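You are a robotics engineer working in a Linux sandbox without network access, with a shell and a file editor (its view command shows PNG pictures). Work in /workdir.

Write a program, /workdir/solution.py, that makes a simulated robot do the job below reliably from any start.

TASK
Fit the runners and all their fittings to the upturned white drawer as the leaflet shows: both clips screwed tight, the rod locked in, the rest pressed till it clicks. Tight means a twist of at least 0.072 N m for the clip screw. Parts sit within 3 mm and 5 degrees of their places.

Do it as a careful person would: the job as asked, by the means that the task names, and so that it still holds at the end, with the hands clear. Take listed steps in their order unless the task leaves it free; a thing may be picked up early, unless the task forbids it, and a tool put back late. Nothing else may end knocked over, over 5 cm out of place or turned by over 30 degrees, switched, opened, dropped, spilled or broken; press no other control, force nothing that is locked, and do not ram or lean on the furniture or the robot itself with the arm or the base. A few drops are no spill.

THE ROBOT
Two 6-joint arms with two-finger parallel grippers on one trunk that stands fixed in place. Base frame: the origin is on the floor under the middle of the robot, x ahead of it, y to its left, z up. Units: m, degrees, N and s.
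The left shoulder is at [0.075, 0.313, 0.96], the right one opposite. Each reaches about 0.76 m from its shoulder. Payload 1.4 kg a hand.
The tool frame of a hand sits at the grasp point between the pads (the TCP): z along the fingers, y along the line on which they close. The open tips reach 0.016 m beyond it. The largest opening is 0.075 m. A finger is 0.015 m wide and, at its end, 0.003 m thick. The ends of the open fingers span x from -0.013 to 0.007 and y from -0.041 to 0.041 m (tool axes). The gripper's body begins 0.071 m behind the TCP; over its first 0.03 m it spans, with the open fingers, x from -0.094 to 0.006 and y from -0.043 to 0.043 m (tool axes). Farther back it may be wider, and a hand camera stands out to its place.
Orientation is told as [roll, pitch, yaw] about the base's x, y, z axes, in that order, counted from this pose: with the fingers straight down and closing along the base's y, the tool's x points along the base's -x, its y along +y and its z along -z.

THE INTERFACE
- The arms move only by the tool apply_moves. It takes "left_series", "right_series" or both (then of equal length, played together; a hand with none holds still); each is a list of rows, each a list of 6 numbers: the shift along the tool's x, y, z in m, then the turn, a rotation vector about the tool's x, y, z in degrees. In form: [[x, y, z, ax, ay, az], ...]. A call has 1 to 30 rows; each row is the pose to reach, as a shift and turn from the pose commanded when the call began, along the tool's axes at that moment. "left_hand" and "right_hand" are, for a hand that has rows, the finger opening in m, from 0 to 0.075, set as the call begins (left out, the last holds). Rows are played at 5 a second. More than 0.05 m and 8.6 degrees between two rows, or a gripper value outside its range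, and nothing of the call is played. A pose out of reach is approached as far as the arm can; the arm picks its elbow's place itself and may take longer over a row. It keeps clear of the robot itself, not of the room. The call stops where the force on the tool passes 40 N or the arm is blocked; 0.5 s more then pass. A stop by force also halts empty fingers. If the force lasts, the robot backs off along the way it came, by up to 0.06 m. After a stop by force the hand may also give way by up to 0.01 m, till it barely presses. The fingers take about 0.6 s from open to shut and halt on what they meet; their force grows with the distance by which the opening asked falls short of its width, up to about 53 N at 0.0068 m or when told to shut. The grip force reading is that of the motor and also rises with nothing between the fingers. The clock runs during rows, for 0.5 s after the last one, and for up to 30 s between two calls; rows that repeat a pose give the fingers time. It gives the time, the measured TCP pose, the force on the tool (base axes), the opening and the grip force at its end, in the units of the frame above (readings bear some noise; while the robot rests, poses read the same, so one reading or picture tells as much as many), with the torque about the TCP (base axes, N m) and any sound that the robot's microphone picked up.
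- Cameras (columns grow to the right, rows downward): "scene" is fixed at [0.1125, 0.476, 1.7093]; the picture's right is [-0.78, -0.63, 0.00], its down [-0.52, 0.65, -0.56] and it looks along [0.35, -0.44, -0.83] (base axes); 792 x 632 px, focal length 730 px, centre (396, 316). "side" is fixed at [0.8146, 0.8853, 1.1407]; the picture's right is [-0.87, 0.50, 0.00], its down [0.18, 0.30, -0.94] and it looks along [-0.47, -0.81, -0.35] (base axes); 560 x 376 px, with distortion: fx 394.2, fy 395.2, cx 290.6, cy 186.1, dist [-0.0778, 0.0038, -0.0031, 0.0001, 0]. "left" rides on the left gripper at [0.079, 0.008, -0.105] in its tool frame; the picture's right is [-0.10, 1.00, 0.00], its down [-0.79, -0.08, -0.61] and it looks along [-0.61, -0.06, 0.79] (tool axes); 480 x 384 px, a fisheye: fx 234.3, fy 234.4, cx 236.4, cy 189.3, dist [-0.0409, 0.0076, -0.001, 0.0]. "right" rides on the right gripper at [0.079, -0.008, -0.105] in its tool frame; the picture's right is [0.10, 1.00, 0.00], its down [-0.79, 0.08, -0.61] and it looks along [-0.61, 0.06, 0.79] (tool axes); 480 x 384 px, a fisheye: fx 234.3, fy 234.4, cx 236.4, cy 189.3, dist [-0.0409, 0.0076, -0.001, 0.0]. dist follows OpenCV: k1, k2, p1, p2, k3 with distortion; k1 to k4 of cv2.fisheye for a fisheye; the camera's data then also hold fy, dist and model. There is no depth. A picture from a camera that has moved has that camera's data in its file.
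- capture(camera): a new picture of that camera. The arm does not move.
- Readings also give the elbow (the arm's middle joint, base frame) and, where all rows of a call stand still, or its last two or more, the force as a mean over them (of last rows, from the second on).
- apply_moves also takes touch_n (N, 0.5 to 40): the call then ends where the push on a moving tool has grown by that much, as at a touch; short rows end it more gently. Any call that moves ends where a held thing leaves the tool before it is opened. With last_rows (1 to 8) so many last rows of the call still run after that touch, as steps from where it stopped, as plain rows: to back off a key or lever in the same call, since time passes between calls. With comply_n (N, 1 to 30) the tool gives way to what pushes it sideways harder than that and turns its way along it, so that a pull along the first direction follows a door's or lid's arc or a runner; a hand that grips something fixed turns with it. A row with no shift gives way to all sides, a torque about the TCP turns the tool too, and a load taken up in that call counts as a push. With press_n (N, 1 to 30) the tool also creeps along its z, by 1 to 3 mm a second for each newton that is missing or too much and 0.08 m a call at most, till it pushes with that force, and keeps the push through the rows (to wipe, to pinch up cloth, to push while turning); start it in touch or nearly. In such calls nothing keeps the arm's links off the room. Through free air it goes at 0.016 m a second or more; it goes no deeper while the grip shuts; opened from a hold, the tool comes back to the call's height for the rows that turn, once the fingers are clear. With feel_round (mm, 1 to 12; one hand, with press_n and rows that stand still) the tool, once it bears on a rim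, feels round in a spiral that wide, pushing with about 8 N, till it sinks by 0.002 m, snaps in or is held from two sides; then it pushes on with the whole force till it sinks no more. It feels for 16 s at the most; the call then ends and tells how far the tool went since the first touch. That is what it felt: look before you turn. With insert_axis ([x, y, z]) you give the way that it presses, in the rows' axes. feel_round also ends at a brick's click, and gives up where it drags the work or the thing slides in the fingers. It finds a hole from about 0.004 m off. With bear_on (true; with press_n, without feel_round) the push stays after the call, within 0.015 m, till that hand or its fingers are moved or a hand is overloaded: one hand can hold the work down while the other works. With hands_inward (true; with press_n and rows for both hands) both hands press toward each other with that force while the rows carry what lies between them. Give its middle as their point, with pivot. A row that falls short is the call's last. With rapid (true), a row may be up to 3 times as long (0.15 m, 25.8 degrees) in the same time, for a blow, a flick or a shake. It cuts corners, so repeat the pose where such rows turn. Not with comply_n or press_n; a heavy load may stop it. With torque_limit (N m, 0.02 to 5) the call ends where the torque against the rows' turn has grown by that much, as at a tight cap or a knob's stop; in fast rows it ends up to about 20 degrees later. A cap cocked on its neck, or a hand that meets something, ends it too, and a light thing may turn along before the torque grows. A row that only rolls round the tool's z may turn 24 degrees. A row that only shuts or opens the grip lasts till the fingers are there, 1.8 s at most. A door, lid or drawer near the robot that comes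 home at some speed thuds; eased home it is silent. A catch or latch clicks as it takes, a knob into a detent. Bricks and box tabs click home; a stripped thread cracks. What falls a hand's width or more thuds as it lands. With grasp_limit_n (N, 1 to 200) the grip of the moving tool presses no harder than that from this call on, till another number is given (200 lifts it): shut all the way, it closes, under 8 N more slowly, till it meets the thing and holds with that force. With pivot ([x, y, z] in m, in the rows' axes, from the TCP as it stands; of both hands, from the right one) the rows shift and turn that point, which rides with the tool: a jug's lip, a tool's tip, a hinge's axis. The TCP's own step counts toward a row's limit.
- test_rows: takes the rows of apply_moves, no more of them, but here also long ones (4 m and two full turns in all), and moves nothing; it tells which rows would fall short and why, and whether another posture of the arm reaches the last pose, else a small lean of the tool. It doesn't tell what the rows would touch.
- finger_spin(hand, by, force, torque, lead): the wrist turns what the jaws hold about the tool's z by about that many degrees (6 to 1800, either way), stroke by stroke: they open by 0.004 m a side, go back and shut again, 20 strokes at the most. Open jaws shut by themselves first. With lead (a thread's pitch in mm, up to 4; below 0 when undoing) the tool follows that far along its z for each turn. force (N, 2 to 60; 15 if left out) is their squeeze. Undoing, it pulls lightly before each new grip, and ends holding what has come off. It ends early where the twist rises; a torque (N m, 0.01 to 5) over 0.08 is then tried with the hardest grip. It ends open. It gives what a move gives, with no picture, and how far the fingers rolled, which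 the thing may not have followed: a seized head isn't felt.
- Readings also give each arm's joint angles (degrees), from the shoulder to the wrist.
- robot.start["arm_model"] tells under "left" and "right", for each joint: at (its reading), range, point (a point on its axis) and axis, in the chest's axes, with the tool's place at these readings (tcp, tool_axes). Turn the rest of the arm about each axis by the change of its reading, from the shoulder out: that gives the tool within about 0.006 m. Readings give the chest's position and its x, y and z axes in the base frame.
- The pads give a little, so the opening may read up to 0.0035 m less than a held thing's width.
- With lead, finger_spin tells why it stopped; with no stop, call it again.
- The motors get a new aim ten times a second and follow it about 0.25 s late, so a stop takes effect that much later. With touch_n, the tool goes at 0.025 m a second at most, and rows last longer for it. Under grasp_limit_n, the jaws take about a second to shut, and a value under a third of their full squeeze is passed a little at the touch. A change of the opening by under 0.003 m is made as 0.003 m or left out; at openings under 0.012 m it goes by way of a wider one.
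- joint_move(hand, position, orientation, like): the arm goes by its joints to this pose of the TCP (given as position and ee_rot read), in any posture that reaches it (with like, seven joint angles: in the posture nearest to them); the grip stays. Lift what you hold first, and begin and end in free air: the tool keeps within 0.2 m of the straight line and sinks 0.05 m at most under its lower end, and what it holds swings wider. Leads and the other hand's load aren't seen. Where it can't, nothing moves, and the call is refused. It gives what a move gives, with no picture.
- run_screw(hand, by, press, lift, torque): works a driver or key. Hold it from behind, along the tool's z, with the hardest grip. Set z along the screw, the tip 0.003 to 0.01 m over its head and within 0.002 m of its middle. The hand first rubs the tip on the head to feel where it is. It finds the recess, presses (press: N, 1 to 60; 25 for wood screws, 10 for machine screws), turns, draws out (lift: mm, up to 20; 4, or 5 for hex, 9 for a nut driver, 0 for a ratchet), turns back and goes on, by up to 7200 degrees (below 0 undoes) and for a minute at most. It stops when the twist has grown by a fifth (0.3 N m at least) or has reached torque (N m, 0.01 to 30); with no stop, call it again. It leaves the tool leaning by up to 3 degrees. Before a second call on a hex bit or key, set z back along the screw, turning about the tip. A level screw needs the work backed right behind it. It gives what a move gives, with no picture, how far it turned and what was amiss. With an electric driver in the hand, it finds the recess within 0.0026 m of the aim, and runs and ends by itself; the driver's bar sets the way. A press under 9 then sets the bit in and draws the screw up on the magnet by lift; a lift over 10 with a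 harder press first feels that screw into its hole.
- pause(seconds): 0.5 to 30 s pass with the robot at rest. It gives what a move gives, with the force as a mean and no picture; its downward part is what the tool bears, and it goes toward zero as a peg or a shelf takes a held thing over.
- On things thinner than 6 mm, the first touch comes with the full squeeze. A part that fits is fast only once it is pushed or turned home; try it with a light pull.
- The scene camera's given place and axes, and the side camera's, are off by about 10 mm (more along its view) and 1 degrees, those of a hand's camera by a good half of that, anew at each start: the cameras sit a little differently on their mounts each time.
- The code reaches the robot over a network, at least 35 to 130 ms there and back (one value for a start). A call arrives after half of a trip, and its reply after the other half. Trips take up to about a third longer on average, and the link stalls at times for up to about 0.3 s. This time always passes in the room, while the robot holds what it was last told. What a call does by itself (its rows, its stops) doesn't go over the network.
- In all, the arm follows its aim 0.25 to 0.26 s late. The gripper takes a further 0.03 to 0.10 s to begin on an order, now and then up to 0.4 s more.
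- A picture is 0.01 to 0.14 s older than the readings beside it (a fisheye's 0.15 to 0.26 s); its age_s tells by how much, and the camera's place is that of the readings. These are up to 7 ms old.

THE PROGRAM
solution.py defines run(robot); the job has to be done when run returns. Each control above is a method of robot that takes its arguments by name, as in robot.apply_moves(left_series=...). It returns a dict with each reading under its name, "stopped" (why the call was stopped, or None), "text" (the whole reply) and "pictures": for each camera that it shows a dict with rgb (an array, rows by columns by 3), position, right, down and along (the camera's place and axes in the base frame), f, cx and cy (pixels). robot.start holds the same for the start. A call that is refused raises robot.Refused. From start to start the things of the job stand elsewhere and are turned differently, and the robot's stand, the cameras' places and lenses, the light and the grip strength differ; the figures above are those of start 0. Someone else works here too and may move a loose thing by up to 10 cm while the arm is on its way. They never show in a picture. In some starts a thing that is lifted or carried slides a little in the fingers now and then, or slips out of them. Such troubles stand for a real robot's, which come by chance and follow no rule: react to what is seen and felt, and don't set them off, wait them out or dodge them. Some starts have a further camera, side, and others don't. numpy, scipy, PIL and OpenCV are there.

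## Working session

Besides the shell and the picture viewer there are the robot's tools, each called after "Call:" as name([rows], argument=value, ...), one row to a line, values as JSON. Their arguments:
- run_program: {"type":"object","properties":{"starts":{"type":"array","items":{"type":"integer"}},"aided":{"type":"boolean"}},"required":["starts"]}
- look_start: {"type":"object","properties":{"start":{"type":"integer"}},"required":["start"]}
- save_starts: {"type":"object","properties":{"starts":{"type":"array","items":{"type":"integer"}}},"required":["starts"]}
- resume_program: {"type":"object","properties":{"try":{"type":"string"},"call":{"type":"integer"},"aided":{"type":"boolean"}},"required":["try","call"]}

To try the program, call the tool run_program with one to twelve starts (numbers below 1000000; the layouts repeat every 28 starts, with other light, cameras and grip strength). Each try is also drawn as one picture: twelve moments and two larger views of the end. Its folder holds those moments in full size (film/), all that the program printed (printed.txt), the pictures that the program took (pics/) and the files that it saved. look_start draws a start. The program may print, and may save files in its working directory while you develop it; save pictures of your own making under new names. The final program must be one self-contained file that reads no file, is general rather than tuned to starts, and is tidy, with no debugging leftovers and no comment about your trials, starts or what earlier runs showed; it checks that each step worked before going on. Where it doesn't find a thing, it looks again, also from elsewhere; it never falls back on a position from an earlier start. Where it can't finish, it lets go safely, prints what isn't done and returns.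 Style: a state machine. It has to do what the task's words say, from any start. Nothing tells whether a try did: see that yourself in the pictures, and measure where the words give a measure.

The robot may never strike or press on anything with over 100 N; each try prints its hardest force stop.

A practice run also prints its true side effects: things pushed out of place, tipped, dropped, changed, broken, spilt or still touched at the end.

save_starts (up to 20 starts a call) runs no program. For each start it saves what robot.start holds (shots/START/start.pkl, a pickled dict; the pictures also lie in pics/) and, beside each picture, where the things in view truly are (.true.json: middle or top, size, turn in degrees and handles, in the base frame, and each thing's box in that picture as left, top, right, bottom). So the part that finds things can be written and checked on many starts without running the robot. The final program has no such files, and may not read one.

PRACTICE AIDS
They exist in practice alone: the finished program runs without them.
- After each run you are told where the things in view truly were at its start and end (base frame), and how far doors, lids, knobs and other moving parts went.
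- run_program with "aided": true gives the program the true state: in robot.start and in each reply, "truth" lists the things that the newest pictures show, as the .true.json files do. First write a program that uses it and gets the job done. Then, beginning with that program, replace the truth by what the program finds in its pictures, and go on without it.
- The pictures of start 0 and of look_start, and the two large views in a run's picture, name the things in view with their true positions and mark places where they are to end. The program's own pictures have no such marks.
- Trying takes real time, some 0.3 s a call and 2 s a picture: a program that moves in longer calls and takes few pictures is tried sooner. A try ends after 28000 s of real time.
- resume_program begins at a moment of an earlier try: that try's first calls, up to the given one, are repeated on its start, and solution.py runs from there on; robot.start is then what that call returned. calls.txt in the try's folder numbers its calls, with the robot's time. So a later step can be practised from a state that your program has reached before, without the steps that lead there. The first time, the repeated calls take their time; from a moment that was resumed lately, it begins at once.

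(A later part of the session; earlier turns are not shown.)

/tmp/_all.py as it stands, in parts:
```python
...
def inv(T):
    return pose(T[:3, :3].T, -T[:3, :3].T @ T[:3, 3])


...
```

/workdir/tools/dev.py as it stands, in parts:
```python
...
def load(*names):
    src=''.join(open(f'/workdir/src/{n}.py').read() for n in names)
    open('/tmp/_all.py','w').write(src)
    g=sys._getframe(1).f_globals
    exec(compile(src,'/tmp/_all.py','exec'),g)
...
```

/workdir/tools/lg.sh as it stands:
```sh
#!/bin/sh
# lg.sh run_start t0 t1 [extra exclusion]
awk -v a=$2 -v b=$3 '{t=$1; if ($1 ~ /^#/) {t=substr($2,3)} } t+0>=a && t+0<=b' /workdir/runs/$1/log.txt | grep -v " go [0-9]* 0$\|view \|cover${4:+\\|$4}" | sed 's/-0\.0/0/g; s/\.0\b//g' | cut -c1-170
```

```bash
cd /workdir && cat src/g_space.py src/f_scene.py
```

```text
# ---------------------------------------------------------------- free space

MARGINS = (0.5, 1.5, 2.5, 4, 6, 9, 13, 18)
HEADROOM = (0.3, 0.7, 1.0, 1.2, 4, 8, 12, 17)
BALLS = (21, 35, 47)
CORNER, CELLS = vec(-0.48, -0.68), (940, 1360)
TRAVEL = 5


def hand_points():
    """Points on a hand's skin in mm, with the finger that carries each and how much extra room it wants."""
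    rows = []
    profile = np.array(FINGER)[::-1]
    for z in (TIP / MM, 8, 5, 2, -1, -4, -8, -13, -18, -24, -30, -37, -45, -53, -62, -71):
        near, far, a, b, c, d = (np.interp(z, profile[:, 0], profile[:, k]) for k in range(1, 7))
        zone = int(z < -6) + int(z < -32)
        for s in np.linspace(0, 1, 2 + int((near - far) / (7, 10, 20)[zone])):
            skin = [c + s * (d - c)] + [a + s * (b - a)] * (s in (0, 1))
            rows += [[near + s * (far - near), side * y, z, side, zone] for y in skin for side in (1, -1)]
    rows += [[x, y, z, 0, 2] for x in (-94, -69, -44, -19, 6) for y in (-43, 0, 43) for z in (-71, -86, -101) if y or x in (-94, 6)]
    rows += [[-88, 0, -115, 0, 2], [10, 0, -114, 0, 3], [35, 0, -114, 0, 3], [58, 0, -114, 0, 3]]
    return np.array(sorted(rows, key=lambda row: row[4]), np.float32)


SKIN = hand_points()
TIP_SKIN = int((SKIN[:, 4] == 0).sum())


def skin_at(R, p, opening, rows=SKIN):
    points = (rows[:, :3] * MM) @ R.transpose(0, 2, 1).astype(np.float32) + p[:, None].astype(np.float32)
    return points + rows[:, 3:4] * (R[:, :, 1] * (np.asarray(opening) / 2).reshape(-1, 1)).astype(np.float32)[:, None]


def paint_heights(heights, bodies):
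    for body in bodies:
        for s in body.shape.solids:
            if s.flat:
                continue
            V = apply(body.T, s.V)
            low = np.clip(np.floor((V[:, :2].min(0) - CORNER) / MM), 0, CELLS).astype(int)
            high = np.clip(np.ceil((V[:, :2].max(0) - CORNER) / MM), 0, CELLS).astype(int)
            x, y = (CORNER[k] + (np.arange(low[k], high[k]) + 0.5) * MM for k in (0, 1))
            top, bottom = np.full((len(x), len(y)), 1.0), np.full((len(x), len(y)), -1.0)
            for n, d in zip(s.N @ body.T[:3, :3].T, s.D):
                level = -(d - n @ body.T[:3, 3] + n[0] * x[:, None] + n[1] * y) / (n[2] if abs(n[2]) > 1e-5 else 1e-5)
                top, bottom = (np.minimum(top, level), bottom) if n[2] > -1e-5 else (top, np.maximum(bottom, level))
            window = heights[low[0]:high[0], low[1]:high[1]]
            np.maximum(window, np.where(top >= bottom, top * 1e4, -1000).astype(np.int16), out=window)
    return heights


def ground_heights(table):
    """The table at this pose, with the leaflets behind the board and the room's sides, in tenths of a mm."""
    u, v = np.meshgrid(*[CORNER[k] / MM + np.arange(CELLS[k], dtype=np.float32) + 0.5 for k in (0, 1)], indexing='ij')
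    x, y = (a * u + b * v + c / MM for a, b, _, c in inv(table)[:2])
    heights = np.where(x > -196, 0.0, -100.0)
    behind = x - np.where(y > -5, 285, 232)
    heights = np.where(behind > 0, np.minimum(1.74 * behind, 270), heights)
    heights[(y > 640) & (x > -196)] = 100
    heights[y < -585] = 600
    return (heights * 10).astype(np.int16)


def disk(radius):
    s = np.arange(-int(radius + 0.5), int(radius + 0.5) + 1)
    return (np.hypot(s[:, None], s) <= radius + 0.5).astype(np.uint8)


class Space:
    """Height maps of what stands on the table, grown by several margins."""

    def __init__(self, scene, without=None):
        self.table = scene.table.T
        self.heights = grown = paint_heights(scene.ground.copy(), scene.landmarks(without) + scene.surroundings(without)[1:])
        self.fine = np.empty((len(MARGINS), *CELLS), np.int16)
        reached = 0
        for k, (margin, headroom) in enumerate(zip(MARGINS, HEADROOM)):
            grown, reached = cv2.dilate(grown, disk(int(margin + 0.5) - reached)), int(margin + 0.5)
            self.fine[k] = grown + int(10 * headroom)
        small = cv2.dilate(self.heights, np.ones((4, 4), np.uint8), anchor=(0, 0))[::4, ::4]
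        self.coarse = np.array([np.max([cv2.dilate(small, disk(s * r / 4)) + int(10 * r * math.sqrt(1 - max(s - 0.2, 0) ** 2))
                                        for s in (0.3, 0.55, 0.8, 1.0)], 0) for r in BALLS])

    @staticmethod
    def cells(points, size=1):
        i, j = (np.clip(((points[..., k] - CORNER[k]) * (1000 / size)).astype(np.int32), 0, CELLS[k] // size - 1) for k in (0, 1))
        return i * (CELLS[1] // size) + j

    def height(self, points, level=None):
        return (self.heights if level is None else self.fine[level]).ravel()[self.cells(np.asarray(points))] * 1e-4

    def levels(self, points, zones, most):
        """For each set of points, how many of the margins it keeps: 0 means that it strikes something."""
        cells, z = self.cells(points) + zones * self.heights.size, points[..., 2] * 1e4
        kept, alive = np.zeros(len(points), int), np.arange(len(points))
        for level in range(most):
            at = np.minimum(cells[alive] + level * self.heights.size, cells[alive] % self.heights.size + self.fine[1:].size)
            alive = alive[(z[alive] > self.fine.ravel()[at]).all(1)]
            kept[alive] += 1
        return kept

    def clearance(self, hand, R, p, q, opening, most=4, spare=0.0):
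        """The number of margins that the hand keeps at each of these poses."""
        opening = np.broadcast_to(opening, len(p))
        centres, sizes = balls_at(hand, R, p, q), np.array([0, 1, 1, 2, 2, 2])
        over = centres[..., 2] - self.coarse.ravel()[self.cells(centres, 4) + sizes * self.coarse[0].size] * 1e-4
        kept = np.where(over.min(1) > spare, most, 0)
        for rows in (SKIN[:TIP_SKIN], SKIN[TIP_SKIN:]):
            alive = np.flatnonzero(kept)
            for i in np.array_split(alive, 1 + len(alive) // 2000):
                kept[i] = np.minimum(kept[i], self.levels(skin_at(R[i], p[i], opening[i], rows), rows[:, 4].astype(np.int32), most))
        return kept

    def sight(self, eyes, point):
        """Whether the point can be seen from each of these places."""
        s = np.r_[np.arange(0.004, 0.04, 0.004), np.arange(0.04, 0.2, 0.01)]
        ways = (eyes - point) / np.linalg.norm(eyes - point, axis=1, keepdims=True)
        line = point + ways[:, None] * s[:, None]
        return (line[..., 2] > self.height(line)).all(1)


def stack(poses):
    poses = np.asarray(poses)
    return poses[:, :3, :3], poses[:, :3, 3]


def route(arm, space, goal, load=None):
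    """Joint angles to pass on the way to the joint angles goal, clear of everything; load is points in the tool frame."""
    hand, start = arm.hand, arm.q

    def raised(q, height, back):
        T = forward(hand, q)
        inward = unit((shoulder(hand) - T[:3, 3]) * vec(1, 1, 0))
        return np.clip(solve(hand, shifted(T, height * EZ + back * inward)), FLOOR + 0.06, HIGH - 0.06)

    def kept(stops):
        path = np.vstack([np.linspace(a, b, 2 + int(np.abs(b - a).max() / 0.03)) for a, b in zip(stops, stops[1:])])
        R, p = arm.calibration.true_many(path)
        levels = space.clearance(hand, R, p, path, arm.opening, TRAVEL + 1, 0.006)
        if load is not None:
            levels = np.minimum(levels, space.levels(load @ R.transpose(0, 2, 1) + p[:, None], 0, TRAVEL + 1))
        ends = [np.linalg.norm(p - p[k], axis=1) + 0.15 * np.abs(path - path[k]).max(1) for k in (0, -1)]
        wanted = np.minimum(np.minimum(levels[0] + ends[0] // 0.02, levels[-1] + ends[1] // 0.02), TRAVEL + 1)
        room = room_of(hand, path)
        cramped = np.maximum(min(room[0], room[-1], 2.0) - 0.5 - room, 0).sum()
        overboard = 0 if load is None else np.maximum(min(p[0, 0], p[-1, 0], -0.15) - 0.012 - p[:, 0], 0).sum() / 0.05
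        floor = np.minimum(np.minimum(p[0, 2] + 0.3 * ends[0], p[-1, 2] + 0.3 * ends[1]) - 0.008, 0.065)
        skimming = np.maximum(floor - p[:, 2], 0).sum() / 0.03
        return float(np.sum(np.maximum(wanted - levels, 0) ** 2 * (1 + 3 * (levels < 2))) + cramped + overboard + skimming)

    plans = [[start, goal]]
    low = [forward(hand, q)[2, 3] - TABLE_HEIGHT for q in (start, goal)]
    for top in (0.06, 0.1, 0.14, 0.18, 0.22, 0.27):
        for back in (0.0, 0.05, -0.06, -0.12):
            lifts = [[raised(q, h, back * (h > 0.03)) for h in sorted({min(top - z, 0.03), top - z}) if h > 0]
                     for q, z in zip((start, goal), low)]
            plans.append([start] + lifts[0] + lifts[1][::-1] + [goal])
    for top in (0.2, 0.27):
        lifts = [raised(q, max(top - z, 0), 0) for q, z in zip((start, goal), low)]
        plans.append([start, lifts[0], arm.rest, lifts[1], goal])
    faults = []
    for plan in plans:
        faults.append(kept(plan))
        if faults[-1] == 0:
            break
    return plans[int(np.argmin(faults))][1:], min(faults)


def attitudes(leans, step):
    """Tool orientations: every lean in every direction, with every roll."""
    turns = [turn(EZ, a) @ turn(EY, -lean) @ turn(EZ, roll - a) @ DOWN for lean in leans
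             for a in np.arange(0, 360, 360 / max(1, round(360 * math.sin(math.radians(lean)) / step)))
             for roll in np.arange(-180, 180, step)]
    return np.array(turns)


VIEW_ATTITUDES = attitudes((0, 15, 30, 45, 60), 20)
VIEW_RAYS = np.array([[0, -0.15, 1], [0, -0.5, 1], [0.45, -0.25, 1], [-0.45, -0.25, 1], [0, 0.1, 1]])


def viewpoint(arm, space, point, distance, others=(), steep=1.0):
    """Joint angles from which the hand's camera sees the point well, and from another side than the others did."""
    rays = VIEW_RAYS / np.linalg.norm(VIEW_RAYS, axis=1, keepdims=True)
    spots = np.vstack([apply(arm.mount, rays * distance * s) for s in (1, 1.25, 1.6, 2.1)])
    R = np.repeat(VIEW_ATTITUDES, len(spots), 0)
    p = point - (VIEW_ATTITUDES @ spots.T).transpose(0, 2, 1).reshape(-1, 3)
    q, room = arm.calibration.joints_many(R, p)
    eyes = p + R @ arm.mount[:3, 3]
    far = np.linalg.norm(eyes - point, axis=1)
    ways = (eyes - point) / far[:, None]
    cost = 3 * np.log(far / distance) + steep * 3 * (1 - ways[:, 2]) + 0.5 * np.abs(q - arm.q).max(1) \
        + np.tile([0, 0.2, 0.3, 0.3, 0.3], len(p) // len(rays))
    for eye in others:
        cost += 4 * np.exp(-(np.degrees(np.arccos(np.clip(ways @ unit(eye - point), -1, 1))) / 32) ** 2)
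    for shunned in arm.shunned:
        cost += 8 * np.exp(-((q - shunned) ** 2).sum(1) / 0.3)
    tips = p[:, 2] + TIP * R[:, 2, 2] - 0.04 * np.abs(R[:, 2, 1])
    order = np.flatnonzero((room > 4) & (tips > max(point[2] + 0.022, 0.036)))
    order = order[np.argsort(cost[order])][:1500]
    if not len(order):
        return None
    free = space.clearance(arm.hand, R[order], p[order], q[order], WIDEST, TRAVEL + 3, 0.012) > TRAVEL + 2
    hidden = sum(~space.sight(eyes[order], point + d * EZ) for d in (0.0, 0.006, 0.014))
    eye, spot = (apply(inv(arm.calibration.base), P) for P in (eyes[order], point))
    passing = eye + (spot - eye) * np.clip((eye[:, 2:] - 0.857) / np.maximum(eye[:, 2:] - spot[2], MM), 0, 1)
    hidden = hidden + np.clip((0.195 - passing[:, 0]) / 0.005, 0, 6) * (np.abs(passing[:, 1]) < 0.47)
    total = cost[order] + hidden + 100 * ~free
    return q[order[total.argmin()]] if total.min() < 50 else None

# ---------------------------------------------------------------- what is known of the scene

class Part:
    """One part: where it belongs, where it is (T) and in what state: slot, loose, lost, held, set (in its holes) or home."""

    def __init__(self, kind, hand):
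        self.kind, self.hand, self.side = kind, hand, SIGN[hand]
        self.name = kind.name if kind.name == 'rod' else f'{hand} {kind.name}'
        self.shape = Shape(mirrored(kind.solids(self.side), self.side), 3 if kind.name in ('runner', 'rod') else 1.5)
        flip = vec(1, self.side, 1) * MM
        self.slot = pose(None, kind.slot * flip)
        self.seat = pose(turn(EZ, 90) if kind.name == 'rod' else None, kind.seat * flip)
        self.T, self.state = self.slot, 'slot'
        self.axis = EX if kind.name == 'rod' else EZ if kind.folds == ROUND else None
        spins = [np.eye(3)] if self.axis is None else [turn(self.axis, a) for a in range(0, 360, 15)]
        self.twins = np.array([turn(EZ, a) @ R for a in (0, 180)[:max(kind.folds, 1)] for R in spins])
        self.hull = self.shape.V[ConvexHull(self.shape.V).vertices]
        self.balance = np.average([s.V.mean(0) for s in self.shape.solids], 0, [ConvexHull(s.V).volume for s in self.shape.solids])
        self.rests, self.grips = self._rests(), None
        self.pegs = vec(0, 0, 0) if kind.name == 'rod' else self.shape.V[self.shape.V[:, 2] < -MM].mean(0) * vec(1, 1, 0)
        self.glints = kind.name == 'screw'
        self.hint = self.doubted = self.presumed = None
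        self.failed, self.tries, self.hooked, self.turned, self.touched = [], 0, 0, 0, False

    def _rests(self):
        """The part's downward directions when it lies on a flat top, each with the tilt that it then survives."""
        V = self.hull
        if self.axis is not None:
            V = V[np.abs(V[:, 1]) < 0.01 * MM]
            V = np.vstack([V + 0.05 * EY, V - 0.05 * EY])
        hull, rests = ConvexHull(V), []
        for e in hull.equations:
            height = -(e[:3] @ self.balance + e[3])
            if any(between(e[:3], d) < 2 for down, _ in rests for d in self.twins @ down) or height > 0.04:
                continue
            flat = (V[np.abs(V @ e[:3] + e[3]) < 0.05 * MM] - self.balance) @ facing(e[:3]).T
            margin = math.degrees(math.atan2(-ConvexHull(flat[:, :2]).equations[:, 2].max(), height))
            if margin > 2:
                rests.append((e[:3], margin))
        return rests

    def body(self, T=None):
        return Body(self.shape, self.T if T is None else T, self.name)

    def nearest(self, T, goal):
        """Of the poses that look the same as T, the one nearest to goal."""
        R = max(T[:3, :3] @ self.twins, key=lambda R: np.sum(R * goal[:3, :3]))
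        if self.axis is not None:
            R = R @ exp3(self.axis * (log3(R.T @ goal[:3, :3]) @ self.axis))
        return pose(R, T[:3, 3])

    def apart(self, A, B):
        """How far the part's farthest point moves from one pose to the other."""
        return float(np.linalg.norm(apply(self.nearest(A, B), self.hull) - apply(B, self.hull), axis=1).max())


def facing(down):
    """The least turn that makes this direction point down."""
    axis = np.cross(down, -EZ)
    return turn(axis if norm(axis) > 1e-6 else EY, between(down, -EZ))


class Scene:
    def __init__(self):
        self.table = Body(Shape(table_solids(), 20), np.eye(4), 'table')
        self.board = Body(Shape(board_solids(), 4), np.eye(4), 'board')
        self.driver = Body(Shape(driver_solids(), 10), np.eye(4), 'driver')
        self.drawer = Body(Shape(drawer_solids(), 3), np.eye(4), 'drawer')
        self.parts = [Part(kind, hand) for kind in KINDS.values() for hand in SIGN if (kind.name, hand) != ('rod', 'right')]
        self.ground = ground_heights(self.table.T)

    def follow(self, M):
        """Takes in that the board has slid by M, and with it the frame in which all is told."""
        self.table = self.table.moved(inv(M))
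        self.ground = ground_heights(self.table.T)
        for part in self.parts:
            if part.hint is not None and part.hint[2] < BOARD_TOP * MM:
                x, y, z = apply(inv(M), part.hint)
                part.hint = vec(math.copysign(max(abs(x), 0.187), x) if abs(y) < 0.43 else x, y, z)

    def displaced(self, hand):
        """How much farther from the robot this hand's end of the board is than it was at first."""
        return apply(inv(self.table.T), HANDLE_Y * SIGN[hand] * EY)[0]

    def in_range(self, points):
        """Whether points lie where nothing but the table and the job's things is to be seen."""
        x, y, z = apply(inv(self.table.T), points).T
        behind = np.where(y > 0, 0.283, 0.235) + 0.2 * (np.abs(y) > 0.54)
        on_board = (z > 0.01) & (np.abs(points[:, :2]) < (0.176, 0.431)).all(1)
        return on_board | (z > -0.001) & (x > -0.1945) & (x < behind) & (y > -0.6) & (y < 0.58)

    def part(self, kind, hand):
        return next(p for p in self.parts if p.kind.name == kind and p.hand == hand)

    def bodies(self, *states, without=None):
        return [p.body() for p in self.parts if p.state in states and p is not without]

    def landmarks(self, without=None):
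        return [self.board, self.drawer] + self.bodies('slot', 'home', without=without)

    def surroundings(self, without=None):
        return [self.table, self.driver] + self.bodies('loose', 'set', without=without)

    def locate(self, view, covariance, without=None, start=None):
        """Corrects a view's pose by the board and what is fixed on it; covariance is about the camera's place."""
        moving, fixed, eye = self.landmarks(without), self.surroundings(without), view.T[:3, 3]
        prior = np.linalg.inv(covariance)

        def merit(fit):
            x = offset_of(fit.M, eye)
            return fit.score - min(0.012 * x @ prior @ x, 0.15 if fit.count > 300 else 1.0)

        spread = view.focal[0] * (math.sqrt(np.trace(covariance[3:, 3:])) + math.sqrt(np.trace(covariance[:3, :3])) / 0.2)
        fits = [Fit([view], moving, fixed, eye, prior, start, (5, 3.5, 2.5, 1.5))]
        if merit(fits[0]) < 0.55 or spread > 10 and start is None:
            for start in best_swings(view, moving, fixed, min(max(2 * spread, 10), 36), (-4, -2, 0, 2, 4) if spread > 12 else (0,), 3):
                fits.append(Fit([view], moving, fixed, eye, prior, start, (10, 8, 6, 4, 2.5, 1.5)))
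                if merit(fits[-1]) > 0.6:
                    break
        best = max(fits, key=merit)
        return best, merit(best)


def about(covariance, old, new):
    """The covariance of a shift and turn about one point, told about another."""
    A = np.eye(6)
    A[:3, 3:] = np.cross(np.eye(3), new - old).T
    return A @ covariance @ A.T


def look(arm, scene, without=None, load=None):
    """A picture from the hand whose pose is found from the scene; the arm learns from it. load is a body in the tool frame."""
    view, tool = arm.view(), arm.pose()
    fingers = view.own
    view.own = fingers + ([] if load is None else [load.moved(inv(arm.mount))])
    eye = view.T[:3, 3]
    doubt = 4 * about(arm.calibration.doubt(arm.q), tool[:3, 3], eye)
    start = search_board(view, scene, np.eye(4), 0.09, 8)[1] if arm.calibration.last is None else None
    fit, view.score = scene.locate(view, doubt, without, start)
    if view.score > 0.4 and fit.count > 60:
        view.T = inv(fit.M) @ view.T
        tool = view.T @ inv(arm.mount)
        arm.calibration.learn(arm.q, arm.lag(), tool, *(about(C, eye, tool[:3, 3]) for C in (doubt, fit.covariance)))
    view.tool, view.own = tool, fingers
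    return view


def search_board(view, scene, middle, reach, swing):
    """The score and the pose of the board that fits the view best, within this reach and swing of a pose."""
    bodies = [scene.board, scene.drawer]
    edges = Edges(view, [b.moved(middle) for b in bodies], [scene.table.moved(middle)] + view.riders(), 150)
    if len(edges) < 20:
        return 0.0, middle
    steps = np.linspace(-reach, reach, 41 if reach < 0.1 else 61)
    shifts = np.array([[x, y, 0] for x in steps for y in steps])
    places, totals = [], []
    for yaw in np.linspace(-swing, swing, 2 * round(swing / 3) + 1):
        M = nudge(np.r_[0, 0, 0, 0, 0, math.radians(yaw)], middle[:3, 3])
        P, _, normal = edges.place(M)
        pixels = view.project((P[:, None] + shifts).reshape(-1, 3))
        pure = edges.response(pixels.reshape(len(P), -1, 2), normal, 2.5)[1] * view.inside(pixels).reshape(len(P), -1)
        totals.append(edges.weight @ (pure ** 2 / (pure ** 2 + 2.0 ** 2)))
        places += [shifted(M @ middle, shift) for shift in shifts]
    found = []
    for i in np.argsort(-np.concatenate(totals))[:200]:
        if len(found) < 4 and all(gap(places[i], T)[0] > 0.1 * reach + 0.005 for _, T, _ in found):
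            fit = Fit([view], [b.moved(places[i]) for b in bodies], [], places[i][:3, 3], stiffness(0.02, 2),
                      None, (14, 10, 8, 6, 4, 2.5, 1.5))
            found.append((fit.score * (fit.count > 150), places[i], fit.M @ places[i]))
    return max(found, key=lambda f: f[0])[::2]


def find_board(pictures, scene):
    """The board's pose in the base frame from the first picture that shows it, or None."""
    for camera in ('scene', 'side', 'left', 'right'):
        if camera in pictures:
            view = View(pictures[camera])
            score, T = search_board(view, scene, pose(None, (0.45, 0, TABLE_HEIGHT)), 0.24, 18)
            if score > 0.35:
                eye = view.T[:3, 3]
                ray = T[:3, 3] - eye
                return pose(turn(EZ, math.degrees(math.atan2(T[1, 0], T[0, 0]))), eye + ray * (TABLE_HEIGHT - eye[2]) / ray[2])
    return None
```

```bash
cd /workdir && sh tools/lg.sh 031_start345 0 140 | head -70
```

```text
    0 board [384.3 27.1 720]
   #11 t=20 apply_moves {'right hand out of reach, approached as far as the arm can': 'row 8 (row 8: the arm would meet the other arm; short by 0.024 m and 2 degrees)'}
   20 TROUBLE survey Trouble() (survey tour look_at)
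   #14 t=22 apply_moves {'right hand out of reach, approached as far as the arm can': 'row 1 (row 1: the arm would meet the other arm; short by 0.004 m and 1 degrees)'}
   #15 t=23 apply_moves {'right hand out of reach, approached as far as the arm can': 'row 1 (row 1: the arm would meet the other arm; short by 0.034 m and 2 degrees)'}
   #16 t=24 apply_moves {'right hand out of reach, approached as far as the arm can': 'row 1 (row 1: the arm would meet the other arm; short by 0.033 m and 2 degrees)'}
   #17 t=25 apply_moves {'right hand out of reach, approached as far as the arm can': 'row 1 (row 1: the arm would meet the other arm; short by 0.033 m and 2 degrees)'}
   #18 t=26 apply_moves {'right hand out of reach, approached as far as the arm can': 'row 1 (row 1: the arm would meet the other arm; short by 0.033 m and 2 degrees)'}
   #19 t=26 apply_moves {'right hand out of reach, approached as far as the arm can': 'row 1 (row 1: the arm would meet the other arm; short by 0.032 m and 2 degrees)'}
   #20 t=27 apply_moves {'right hand out of reach, approached as far as the arm can': 'row 1 (row 1: the arm would meet the other arm; short by 0.032 m and 2 degrees)'}
   #21 t=28 apply_moves {'right hand out of reach, approached as far as the arm can': 'row 1 (row 1: the arm would meet the other arm; short by 0.033 m and 2 degrees)'}
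   #22 t=28 apply_moves {'right hand out of reach, approached as far as the arm can': 'row 1 (row 1: the arm would meet the other arm; short by 0.032 m and 2 degrees)'}
   #25 t=31 apply_moves {'right hand out of reach, approached as far as the arm can': 'row 1 (row 1: the arm would meet the other arm; short by 0.004 m and 2 degrees)'}
   #26 t=32 apply_moves {'right hand out of reach, approached as far as the arm can': 'row 1 (row 1: the arm would meet the other arm; short by 0.032 m and 2 degrees)'}
   #27 t=33 apply_moves {'right hand out of reach, approached as far as the arm can': 'row 1 (row 1: the arm would meet the other arm; short by 0.032 m and 2 degrees)'}
   #28 t=34 apply_moves {'right hand out of reach, approached as far as the arm can': 'row 1 (row 1: the arm would meet the other arm; short by 0.032 m and 2 degrees)'}
   #29 t=34 apply_moves {'right hand out of reach, approached as far as the arm can': 'row 1 (row 1: the arm would meet the other arm; short by 0.033 m and 2 degrees)'}
   #30 t=35 apply_moves {'right hand out of reach, approached as far as the arm can': 'row 1 (row 1: the arm would meet the other arm; short by 0.032 m and 2 degrees)'}
   #31 t=36 apply_moves {'right hand out of reach, approached as far as the arm can': 'row 1 (row 1: the arm would meet the other arm; short by 0.032 m and 2 degrees)'}
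   #32 t=37 apply_moves {'right hand out of reach, approached as far as the arm can': 'row 1 (row 1: the arm would meet the other arm; short by 0.032 m and 2 degrees)'}
   #33 t=37 apply_moves {'right hand out of reach, approached as far as the arm can': 'row 1 (row 1: the arm would meet the other arm; short by 0.033 m and 2 degrees)'}
   #36 t=40 apply_moves {'right hand out of reach, approached as far as the arm can': 'row 1 (row 1: the arm would meet the other arm; short by 0.004 m and 1 degrees)'}
   #37 t=41 apply_moves {'right hand out of reach, approached as far as the arm can': 'row 1 (row 1: the arm would meet the other arm; short by 0.032 m and 2 degrees)'}
   #38 t=42 apply_moves {'right hand out of reach, approached as far as the arm can': 'row 1 (row 1: the arm would meet the other arm; short by 0.032 m and 2 degrees)'}
   #39 t=42 apply_moves {'right hand out of reach, approached as far as the arm can': 'row 1 (row 1: the arm would meet the other arm; short by 0.032 m and 2 degrees)'}
   #40 t=43 apply_moves {'right hand out of reach, approached as far as the arm can': 'row 1 (row 1: the arm would meet the other arm; short by 0.032 m and 2 degrees)'}
   #41 t=44 apply_moves {'right hand out of reach, approached as far as the arm can': 'row 1 (row 1: the arm would meet the other arm; short by 0.032 m and 2 degrees)'}
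   #42 t=45 apply_moves {'right hand out of reach, approached as far as the arm can': 'row 1 (row 1: the arm would meet the other arm; short by 0.033 m and 2 degrees)'}
   #43 t=46 apply_moves {'right hand out of reach, approached as far as the arm can': 'row 1 (row 1: the arm would meet the other arm; short by 0.031 m and 2 degrees)'}
   #44 t=46 apply_moves {'right hand out of reach, approached as far as the arm can': 'row 1 (row 1: the arm would meet the other arm; short by 0.031 m and 2 degrees)'}
   #47 t=50 apply_moves {'right hand out of reach, approached as far as the arm can': 'row 5 (row 5: the arm would meet the other arm; short by 0.007 m and 1 degrees)'}
   #48 t=51 apply_moves {'right hand out of reach, approached as far as the arm can': 'row 1 (row 1: the arm would meet the other arm; short by 0.03 m and 2 degrees)'}
   #49 t=52 apply_moves {'right hand out of reach, approached as far as the arm can': 'row 1 (row 1: the arm would meet the other arm; short by 0.029 m and 2 degrees)'}
   #50 t=52 apply_moves {'right hand out of reach, approached as far as the arm can': 'row 1 (row 1: the arm would meet the other arm; short by 0.029 m and 2 degrees)'}
   #51 t=53 apply_moves {'right hand out of reach, approached as far as the arm can': 'row 1 (row 1: the arm would meet the other arm; short by 0.029 m and 2 degrees)'}
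   #52 t=54 apply_moves {'right hand out of reach, approached as far as the arm can': 'row 1 (row 1: the arm would meet the other arm; short by 0.029 m and 2 degrees)'}
   #53 t=55 apply_moves {'right hand out of reach, approached as far as the arm can': 'row 1 (row 1: the arm would meet the other arm; short by 0.029 m and 2 degrees)'}
   #54 t=55 apply_moves {'right hand out of reach, approached as far as the arm can': 'row 1 (row 1: the arm would meet the other arm; short by 0.029 m and 2 degrees)'}
   #55 t=56 apply_moves {'right hand out of reach, approached as far as the arm can': 'row 1 (row 1: the arm would meet the other arm; short by 0.029 m and 2 degrees)'}
   #58 t=60 apply_moves {'right hand out of reach, approached as far as the arm can': 'row 5 (row 5: the arm would meet the other arm; short by 0.007 m and 1 degrees)'}
   #59 t=60 apply_moves {'right hand out of reach, approached as far as the arm can': 'row 1 (row 1: the arm would meet the other arm; short by 0.031 m and 2 degrees)'}
   #60 t=61 apply_moves {'right hand out of reach, approached as far as the arm can': 'row 1 (row 1: the arm would meet the other arm; short by 0.03 m and 2 degrees)'}
   #61 t=62 apply_moves {'right hand out of reach, approached as far as the arm can': 'row 1 (row 1: the arm would meet the other arm; short by 0.031 m and 2 degrees)'}
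   #62 t=63 apply_moves {'right hand out of reach, approached as far as the arm can': 'row 1 (row 1: the arm would meet the other arm; short by 0.03 m and 2 degrees)'}
   #63 t=64 apply_moves {'right hand out of reach, approached as far as the arm can': 'row 1 (row 1: the arm would meet the other arm; short by 0.029 m and 2 degrees)'}
   #64 t=64 apply_moves {'right hand out of reach, approached as far as the arm can': 'row 1 (row 1: the arm would meet the other arm; short by 0.029 m and 2 degrees)'}
   #65 t=65 apply_moves {'right hand out of reach, approached as far as the arm can': 'row 1 (row 1: the arm would meet the other arm; short by 0.029 m and 2 degrees)'}
   #66 t=66 apply_moves {'right hand out of reach, approached as far as the arm can': 'row 1 (row 1: the arm would meet the other arm; short by 0.029 m and 2 degrees)'}
   #69 t=70 apply_moves {'right hand out of reach, approached as far as the arm can': 'row 5 (row 5: the arm would meet the other arm; short by 0.007 m and 1 degrees)'}
   #70 t=70 apply_moves {'right hand out of reach, approached as far as the arm can': 'row 1 (row 1: the arm would meet the other arm; short by 0.03 m and 2 degrees)'}
   #71 t=71 apply_moves {'right hand out of reach, approached as far as the arm can': 'row 1 (row 1: the arm would meet the other arm; short by 0.03 m and 2 degrees)'}
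   #72 t=72 apply_moves {'right hand out of reach, approached as far as the arm can': 'row 1 (row 1: the arm would meet the other arm; short by 0.029 m and 2 degrees)'}
   #73 t=72 apply_moves {'right hand out of reach, approached as far as the arm can': 'row 1 (row 1: the arm would meet the other arm; short by 0.029 m and 2 degrees)'}
   #74 t=73 apply_moves {'right hand out of reach, approached as far as the arm can': 'row 1 (row 1: the arm would meet the other arm; short by 0.029 m and 2 degrees)'}
   #75 t=74 apply_moves {'right hand out of reach, approached as far as the arm can': 'row 1 (row 1: the arm would meet the other arm; short by 0.029 m and 2 degrees)'}
   #76 t=75 apply_moves {'right hand out of reach, approached as far as the arm can': 'row 1 (row 1: the arm would meet the other arm; short by 0.029 m and 2 degrees)'}
   #77 t=76 apply_moves {'right hand out of reach, approached as far as the arm can': 'row 1 (row 1: the arm would meet the other arm; short by 0.029 m and 2 degrees)'}
   #80 t=79 apply_moves {'right hand out of reach, approached as far as the arm can': 'row 5 (row 5: the arm would meet the other arm; short by 0.005 m and 1 degrees)'}
   #81 t=80 apply_moves {'right hand out of reach, approached as far as the arm can': 'row 1 (row 1: the arm would meet the other arm; short by 0.028 m and 2 degrees)'}
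   #82 t=81 apply_moves {'right hand out of reach, approached as far as the arm can': 'row 1 (row 1: the arm would meet the other arm; short by 0.028 m and 2 degrees)'}
   #83 t=82 apply_moves {'right hand out of reach, approached as far as the arm can': 'row 1 (row 1: the arm would meet the other arm; short by 0.028 m and 2 degrees)'}
   #84 t=82 apply_moves {'right hand out of reach, approached as far as the arm can': 'row 1 (row 1: the arm would meet the other arm; short by 0.028 m and 2 degrees)'}
   #85 t=83 apply_moves {'right hand out of reach, approached as far as the arm can': 'row 1 (row 1: the arm would meet the other arm; short by 0.028 m and 2 degrees)'}
   #86 t=84 apply_moves {'right hand out of reach, approached as far as the arm can': 'row 1 (row 1: the arm would meet the other arm; short by 0.028 m and 2 degrees)'}
   #87 t=84 apply_moves {'right hand out of reach, approached as far as the arm can': 'row 1 (row 1: the arm would meet the other arm; short by 0.028 m and 2 degrees)'}
   #88 t=85 apply_moves {'right hand out of reach, approached as far as the arm can': 'row 1 (row 1: the arm would meet the other arm; short by 0.028 m and 2 degrees)'}
   #91 t=89 apply_moves {'right hand out of reach, approached as far as the arm can': 'row 5 (row 5: the arm would meet the other arm; short by 0.005 m and 1 degrees)'}
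   #92 t=90 apply_moves {'right hand out of reach, approached as far as the arm can': 'row 1 (row 1: the arm would meet the other arm; short by 0.028 m and 2 degrees)'}
   #93 t=90 apply_moves {'right hand out of reach, approached as far as the arm can': 'row 1 (row 1: the arm would meet the other arm; short by 0.028 m and 2 degrees)'}
   #94 t=91 apply_moves {'right hand out of reach, approached as far as the arm can': 'row 1 (row 1: the arm would meet the other arm; short by 0.028 m and 2 degrees)'}
```

```bash
cd /workdir && cat src/a_base.py; cat tools/lg.sh; head -c 1500 runs/031_start345/calls.txt; ls runs/031_start345 runs/031_start345/film | head -40
```

```text
import math
import re

import cv2
import numpy as np
from scipy.spatial import ConvexHull
from scipy.spatial.transform import Rotation

MM = 1e-3
EX, EY, EZ = np.eye(3)
DOWN = np.diag([-1.0, 1.0, -1.0])


# ---------------------------------------------------------------- rigid motions

def vec(*values):
    return np.array(values, float)


def unit(v):
    return v / max(np.linalg.norm(v), 1e-12)


def norm(v):
    return float(np.linalg.norm(v))


def exp3(w):
    return cv2.Rodrigues(np.asarray(w, float))[0]


def log3(R):
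    return Rotation.from_matrix(R).as_rotvec()


def turn(axis, degrees):
    return exp3(unit(np.asarray(axis, float)) * math.radians(degrees))


def angle(R):
    return math.degrees(math.acos(min(1.0, max(-1.0, (R[0, 0] + R[1, 1] + R[2, 2] - 1) / 2))))


def between(a, b):
    return math.degrees(math.acos(min(1.0, max(-1.0, float(unit(a) @ unit(b))))))


def pose(R=None, p=(0, 0, 0)):
    T = np.eye(4)
    if R is not None:
        T[:3, :3] = R
    T[:3, 3] = p
    return T


def inv(T):
    return pose(T[:3, :3].T, -T[:3, :3].T @ T[:3, 3])


def apply(T, points):
    return np.asarray(points) @ T[:3, :3].T + T[:3, 3]


def shifted(T, d):
    return pose(T[:3, :3], T[:3, 3] + d)


def blend(A, B, s):
    R = A[:3, :3] @ exp3(s * log3(A[:3, :3].T @ B[:3, :3]))
    return pose(R, A[:3, 3] + s * (B[:3, 3] - A[:3, 3]))


def gap(A, B):
    return norm(A[:3, 3] - B[:3, 3]), angle(A[:3, :3].T @ B[:3, :3])


def from_rpy(rpy):
    return Rotation.from_euler('xyz', rpy, degrees=True).as_matrix() @ DOWN


# ---------------------------------------------------------------- arm kinematics

UPPER, FORE, LINK, FORE_BEND = 0.264, 0.25226, 0.074, math.radians(13.76)
WRIST = vec(-0.044, 0, -0.1663)
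LOW = np.radians([-140, -88, 2, -88, -88, -118])
HIGH = np.radians([140, 118, 175, 88, 88, 118])
SPRING = vec(80, 80, 80, 10, 10, 10)
LEAST_BEND = 13
SIGN = {'left': 1, 'right': -1}


def rot_x(a):
    c, s = math.cos(a), math.sin(a)
    return np.array([[1, 0, 0], [0, c, -s], [0, s, c]])


def rot_y(a):
    c, s = math.cos(a), math.sin(a)
    return np.array([[c, 0, s], [0, 1, 0], [-s, 0, c]])


def rot_z(a):
    c, s = math.cos(a), math.sin(a)
    return np.array([[c, -s, 0], [s, c, 0], [0, 0, 1]])


def shoulder(hand):
    return vec(0.06, 0.3 * SIGN[hand], 0.96)


def chain(hand, q):
    """The tool's pose, and a point on each joint's axis with that axis."""
    Z = rot_z(q[0])
    along = lambda a: Z @ vec(math.sin(a), 0, math.cos(a))
    p1 = shoulder(hand) + 0.02 * Z[:, 0]
    p2 = p1 + UPPER * along(q[1])
    p3 = p2 + FORE * along(q[1] + q[2] - FORE_BEND)
    p4 = p3 + LINK * along(q[1] + q[2] + q[3])
    R4 = Z @ rot_y(q[1] + q[2] + q[3])
    R = R4 @ rot_x(q[4]) @ rot_z(q[5])
    points = np.array([shoulder(hand), p1, p2, p3, p4, p4])
    axes = np.array([EZ, Z[:, 1], Z[:, 1], Z[:, 1], R4[:, 0], R[:, 2]])
    return pose(R, p4 - R @ WRIST), points, axes


def forward(hand, q):
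    return chain(hand, q)[0]


def forward_many(hand, q):
    a = np.cumsum(q[:, 1:4], 1) - [0, FORE_BEND, 0]
    out, up = 0.02 + np.sin(a) @ [UPPER, FORE, LINK], np.cos(a) @ [UPPER, FORE, LINK]
    R = (Rotation.from_euler('ZYX', np.c_[q[:, 0], a[:, 2], q[:, 4]]) * Rotation.from_rotvec(q[:, 5:] * EZ)).as_matrix()
    return R, shoulder(hand) + np.c_[out * np.cos(q[:, 0]), out * np.sin(q[:, 0]), up] - R @ WRIST


def levers(q):
    """How far the hand's weight hangs out from each joint."""
    a = np.cumsum(q[:, 1:4], 1) - [0, FORE_BEND, 0]
    c, s = np.cos(q[:, 4]), np.sin(q[:, 4])
    x, y = 0.014 * np.cos(q[:, 5]), 0.014 * np.sin(q[:, 5])
    out = np.sin(a) * [UPPER, FORE, LINK]
    out[:, 2] += np.cos(a[:, 2]) * x + np.sin(a[:, 2]) * (y * s + 0.0663 * c)
    return np.c_[0 * x, np.cumsum(out[:, ::-1], 1)[:, ::-1], (0.0663 * s - y * c) * np.cos(a[:, 2]), 0 * x]


def balls_at(hand, R, p, q):
    """Centres of the balls that cover the camera, the hand's motor (two) and the wrist (three)."""
    on_hand = np.array([[87, 8.5 * SIGN[hand], -115], [-44, 0, -110], [-44, 0, -140]]) * MM @ R.transpose(0, 2, 1) + p[:, None]
    wrist = p + R @ WRIST
    across = np.cos(q[:, 5:]) * R[:, :, 0] - np.sin(q[:, 5:]) * R[:, :, 1]
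    knuckle = wrist - LINK * (np.sin(q[:, 4:5]) * np.cross(R[:, :, 2], across) + np.cos(q[:, 4:5]) * R[:, :, 2])
    return np.concatenate([on_hand, np.stack([wrist, wrist - 0.06 * across, knuckle], 1)], 1)


def trunk_room(hand, q):
    """How far the arm stays outside the zone that the robot keeps free round its own trunk."""
    R, p = forward_many(hand, q)
    corners = np.array([[x, side * y, z] for x, y, z in ((0, 38, 0), (-85, 35, -75), (0, 50, -70)) for side in (1, -1)]) * MM
    P = np.concatenate([balls_at(hand, R, p, q), corners @ R.transpose(0, 2, 1) + p[:, None]], 1)
    bar = np.stack([P[..., 0] - 0.157, np.abs(P[..., 1]) - 0.43, np.abs(P[..., 2] - 0.824) - 0.031], -1)
    bar = np.linalg.norm(np.maximum(bar, 0), axis=-1) + np.minimum(bar.max(-1), 0)
    column = np.hypot(np.hypot(P[..., 0] - 0.06, np.abs(P[..., 1]) - 0.3), np.maximum(0.85 - P[..., 2], 0)) - 0.055
    return (np.minimum(bar, column) - vec(21, 37, 30, 34, 50, 55, 20, 20, 33, 33, 22, 22) * MM).min(1)


def room_of(hand, q):
    """Degrees to the nearest joint limit, to the stretched elbow or, roughly, to the trunk."""
    room = np.minimum(np.degrees(np.minimum(q - LOW, HIGH - q).min(1)), (np.degrees(q[:, 2] - FORE_BEND) - LEAST_BEND) / 2)
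    ahead = np.sin(np.cumsum(q[:, 1:4], 1) - [0, FORE_BEND, 0]) @ [UPPER, FORE, LINK] * np.cos(q[:, 0])
    near = np.flatnonzero((room > -3) & (ahead < 0.3))
    if len(near):
        room[near] = np.minimum(room[near], trunk_room(hand, q[near]) / (2.5 * MM))
    return room


def loaded(hand, q, points, force):
    """The commands under which the tool, held at these joint angles, pushes with a force at these points of its own."""
    def along(q):
        R, p = forward_many(hand, q)
        return (p + (R @ points[..., None])[..., 0]) @ force

    return q + np.array([along(q + 1e-4 * e) - along(q - 1e-4 * e) for e in np.eye(6)]).T / 2e-4 / SPRING


def jacobian(hand, q):
    T, points, axes = chain(hand, q)
    return np.vstack([np.cross(axes, T[:3, 3] - points).T, axes.T])


def solve_many(hand, R, p):
    """Elbow-up joint angles for many tool poses; one that is out of reach gets a stretched elbow."""
    w = p + R @ WRIST - shoulder(hand)
    q0 = np.arctan2(w[:, 1], w[:, 0])
    c, s = np.cos(q0)[:, None], np.sin(q0)[:, None]
    radial, side = c * R[:, 0] + s * R[:, 1], c * R[:, 1] - s * R[:, 0]
    q4 = -np.arcsin(np.clip(side[:, 2], -1, 1))
    q5 = np.arctan2(side[:, 0], side[:, 1])
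    total = np.arctan2(radial[:, 2], R[:, 2, 2]) % (2 * math.pi)
    r = np.hypot(w[:, 0], w[:, 1]) - 0.02 - LINK * np.sin(total)
    z = w[:, 2] - LINK * np.cos(total)
    bend = np.arccos(np.clip((r * r + z * z - UPPER ** 2 - FORE ** 2) / (2 * UPPER * FORE), -1, 1))
    q1 = np.arctan2(r, z) - np.arctan2(FORE * np.sin(bend), UPPER + FORE * np.cos(bend))
    return np.stack([q0, q1, bend + FORE_BEND, total - q1 - bend - FORE_BEND, q4, q5], 1)


def solve(hand, T):
    return solve_many(hand, T[None, :3, :3], T[None, :3, 3])[0]


def read_pose(hand, reply):
    return pose(from_rpy(reply[hand + '_ee_rot']), reply[hand + '_position'])


def rows_of(start, poses):
    back = inv(start)
    steps = [back @ T for T in poses]
    return [[float(v) for v in np.r_[S[:3, 3], np.degrees(log3(S[:3, :3]))]] for S in steps]

#!/bin/sh
# lg.sh run_start t0 t1 [extra exclusion]
awk -v a=$2 -v b=$3 '{t=$1; if ($1 ~ /^#/) {t=substr($2,3)} } t+0>=a && t+0<=b' /workdir/runs/$1/log.txt | grep -v " go [0-9]* 0$\|view \|cover${4:+\\|$4}" | sed 's/-0\.0/0/g; s/\.0\b//g' | cut -c1-170
1 5.6 s apply_moves
2 5.6 s capture
3 8.5 s apply_moves
4 8.6 s capture
5 11.1 s apply_moves
6 11.1 s capture
7 13.2 s apply_moves
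8 13.3 s capture
9 17.0 s apply_moves
10 17.0 s capture
11 19.5 s apply_moves
12 20.6 s apply_moves
13 21.6 s apply_moves
14 22.4 s apply_moves
15 23.2 s apply_moves
16 24.0 s apply_moves
17 24.7 s apply_moves
18 25.5 s apply_moves
19 26.2 s apply_moves
20 27.0 s apply_moves
21 27.8 s apply_moves
22 28.5 s apply_moves
23 29.7 s apply_moves
24 30.6 s apply_moves
25 31.4 s apply_moves
26 32.1 s apply_moves
27 32.9 s apply_moves
28 33.6 s apply_moves
29 34.4 s apply_moves
30 35.2 s apply_moves
31 35.9 s apply_moves
32 36.7 s apply_moves
33 37.4 s apply_moves
34 38.6 s apply_moves
35 39.5 s apply_moves
36 40.3 s apply_moves
37 41.0 s apply_moves
38 41.8 s apply_moves
39 42.5 s apply_moves
40 43.3 s apply_moves
41 44.0 s apply_moves
42 44.8 s apply_moves
43 45.6 s apply_moves
44 46.3 s apply_moves
45 47.5 s apply_moves
46 48.5 s apply_moves
47 50.0 s apply_moves
48 50.8 s apply_moves
49 51.5 s apply_moves
50 52.3 s apply_moves
51 53.0 s apply_moves
52 53.8 s apply_moves
53 54.6 s apply_moves
54 55.3 s apply_moves
55 56.1 s apply_moves
56 57.2 s apply_moves
57 58.2 s apply_moves
58 59.8 s apply_moves
59 60.5 s apply_moves
60 61.3 s apply_moves
61 62.0 s apply_moves
62 62.8 s apply_moves
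63 63.5 s apply_moves
64 64.3 s apply_moves
65 65.0 s apply_moves
66 65.8 s apply_moves
67 67.0 s apply_moves
68 67.9 s apply_moves
69 69.5 s apply_moves
70 70.2 s applyruns/031_start345:
calls.txt
film
film.png
log.txt
pics
printed.txt
solution.py
views.pk

runs/031_start345/film:
00_0s.png
01_22s.png
02_39s.png
03_60s.png
04_82s.png
05_99s.png
06_123s.png
07_146s.png
08_184s.png
09_228s.png
10_268s.png
11_317s.png
```

View /workdir/runs/031_start345/film/01_22s.png

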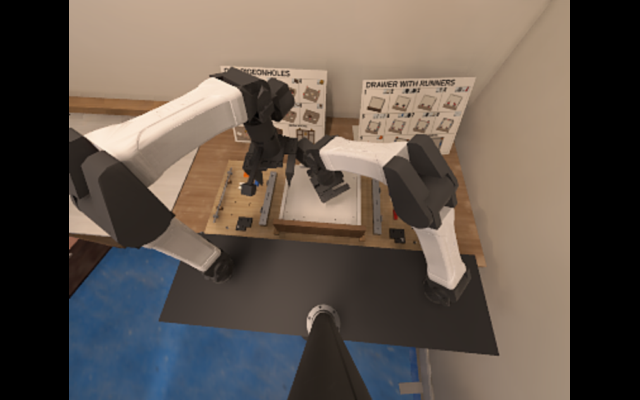

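```bash
cd /workdir && head -20 runs/031_start345/log.txt | cut -c1-150; cat tools/dev.py | head -40; python - <<'E'
import pickle,numpy as np
f=open('runs/031_start345/views.pk','rb')
for i in range(7):
    d=pickle.load(f);print(d['n'],d['call'],d['hand'],np.degrees(d['q']).round(0),(np.linalg.inv(d['base'])@d['tool'])[:3,3].round(3))
E
```

```text
    0 board [384.3 27.1 720.0]
    6   view 1 #2 0.71 [29.9 -14.4 2.0 -2.8 -3.3 -0.4]
    6 go 1 0
    8   view 2 #4 0.73 [2.5 -0.6 -0.1 -0.4 -0.4 0.8]
    8 go 1 0
   11   view 3 #6 0.64 [0.5 -1.0 -0.2 -0.3 -0.2 -0.0]
   11 go 1 0
   13   view 4 #8 0.58 [-1.6 -1.5 0.3 -0.0 0.3 0.1]
   13 go 4 0
   17   view 5 #10 0.69 [1.7 2.1 0.0 -0.4 0.0 0.1]
   17 go 2 0
   #11 t=20 apply_moves {'right hand out of reach, approached as far as the arm can': 'row 8 (row 8: the arm would meet the other arm; short by 0.024 
   20 TROUBLE survey Trouble() (survey tour look_at)
   #14 t=22 apply_moves {'right hand out of reach, approached as far as the arm can': 'row 1 (row 1: the arm would meet the other arm; short by 0.004 
   #15 t=23 apply_moves {'right hand out of reach, approached as far as the arm can': 'row 1 (row 1: the arm would meet the other arm; short by 0.034 
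   #16 t=24 apply_moves {'right hand out of reach, approached as far as the arm can': 'row 1 (row 1: the arm would meet the other arm; short by 0.033 
   #17 t=25 apply_moves {'right hand out of reach, approached as far as the arm can': 'row 1 (row 1: the arm would meet the other arm; short by 0.033 
   #18 t=26 apply_moves {'right hand out of reach, approached as far as the arm can': 'row 1 (row 1: the arm would meet the other arm; short by 0.033 
   #19 t=26 apply_moves {'right hand out of reach, approached as far as the arm can': 'row 1 (row 1: the arm would meet the other arm; short by 0.032 
   #20 t=27 apply_moves {'right hand out of reach, approached as far as the arm can': 'row 1 (row 1: the arm would meet the other arm; short by 0.032 
import sys,json,glob,pickle,os,time
def load(*names):
    src=''.join(open(f'/workdir/src/{n}.py').read() for n in names)
    open('/tmp/_all.py','w').write(src)
    g=sys._getframe(1).f_globals
    exec(compile(src,'/tmp/_all.py','exec'),g)
import cv2,numpy as np
np.set_printoptions(precision=4,suppress=True,linewidth=160)
def pic(f):
    p=json.load(open(f[:-4]+'.json')); p['rgb']=cv2.imread(f)[:,:,::-1].copy(); return p
def draw(view,sets,sc=2,agree=None,crop=None,gamma=0.7):
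    im=(np.clip(view.rgb/np.percentile(view.rgb,99),0,1)**gamma*255).astype(np.uint8)[:,:,::-1]
    x0,y0=0,0
    if crop is not None:
        x0,y0,S=int(crop[0]-crop[2]//2),int(crop[1]-crop[2]//2),crop[2]
        im=cv2.copyMakeBorder(im,400,400,400,400,0)[y0+400:y0+400+S,x0+400:x0+400+S]
    im=cv2.resize(im,None,fx=sc,fy=sc,interpolation=cv2.INTER_CUBIC)
    for k,px in enumerate(sets):
        for i,p in enumerate(px):
            a=1 if agree is None else agree[k][i]
            q=((p-[x0,y0]+0.5)*sc-0.5)*16
            if abs(q).max()<1e6: cv2.circle(im,(int(q[0]),int(q[1])),12,(0,255,0) if a>0.4 else (255,0,255),-1,cv2.LINE_AA,4)
    return im
def grid(ims,cols,out='/workdir/v/a.png'):
    h=max(i.shape[0] for i in ims);w=max(i.shape[1] for i in ims)
    M=np.zeros(((len(ims)+cols-1)//cols*h,cols*w,3),np.uint8)
    for k,i in enumerate(ims): M[k//cols*h:k//cols*h+i.shape[0],k%cols*w:k%cols*w+i.shape[1]]=i
    cv2.imwrite(out,M)
def truth(s):
    return json.load(open(f'/workdir/shots/{s}/pics/000_scene.true.json'))['things']
def centre(s):
    t={x['name']:x['centre'] for x in truth(s%28)}
    r=t['right runner']
    return np.array([r[0],r[1]+0.212,0.72])
def views_of(folder):
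    """Views saved by a survey, rebuilt."""
    g=sys._getframe(1).f_globals;out=[];G={h:g['Gripper'](h) for h in('left','right')}
    for d in pickle.load(open(folder+'/views.pkl','rb')):
        v=g['View'](dict(rgb=d['rgb'],f=d['focal'][0],fy=d['focal'][1],cx=d['middle'][0],cy=d['middle'][1],dist=d['dist'],model=d['model'],right=[1,0,0],down=[0,1,0],along=[0,0,1],position=[0,0,0]))
        v.T=d['T'];v.own=[g['Body'](b.shape,T) for b,T in zip(G[d['hand']].bodies(0.07),d['own'])];v.tag=d['tag'];v.hand=d['hand'];v.score=d['score'];v.placed=v.score>0.42;out.append(v)
1 2 right [-23.   3. 103.  73.   1. -23.] [ 0.295 -0.421  0.965]
2 4 right [  0.  27. 118.  68.   8. -18.] [ 0.236 -0.341  0.842]
3 6 right [  2.  54.  73.  75.  23. -54.] [ 0.438 -0.393  0.823]
4 8 right [ 17.  66.  48.  74.  28. -63.] [ 0.544 -0.273  0.82 ]
5 10 right [ 35.  57.  61.  41.  16. -89.] [ 0.586 -0.047  0.828]
6 173 left [ 23.   3. 104.  73.  -0.  22.] [0.293 0.413 0.963]
7 175 left [ 14.  25. 119.  65. -18.  32.] [0.229 0.412 0.846]
```

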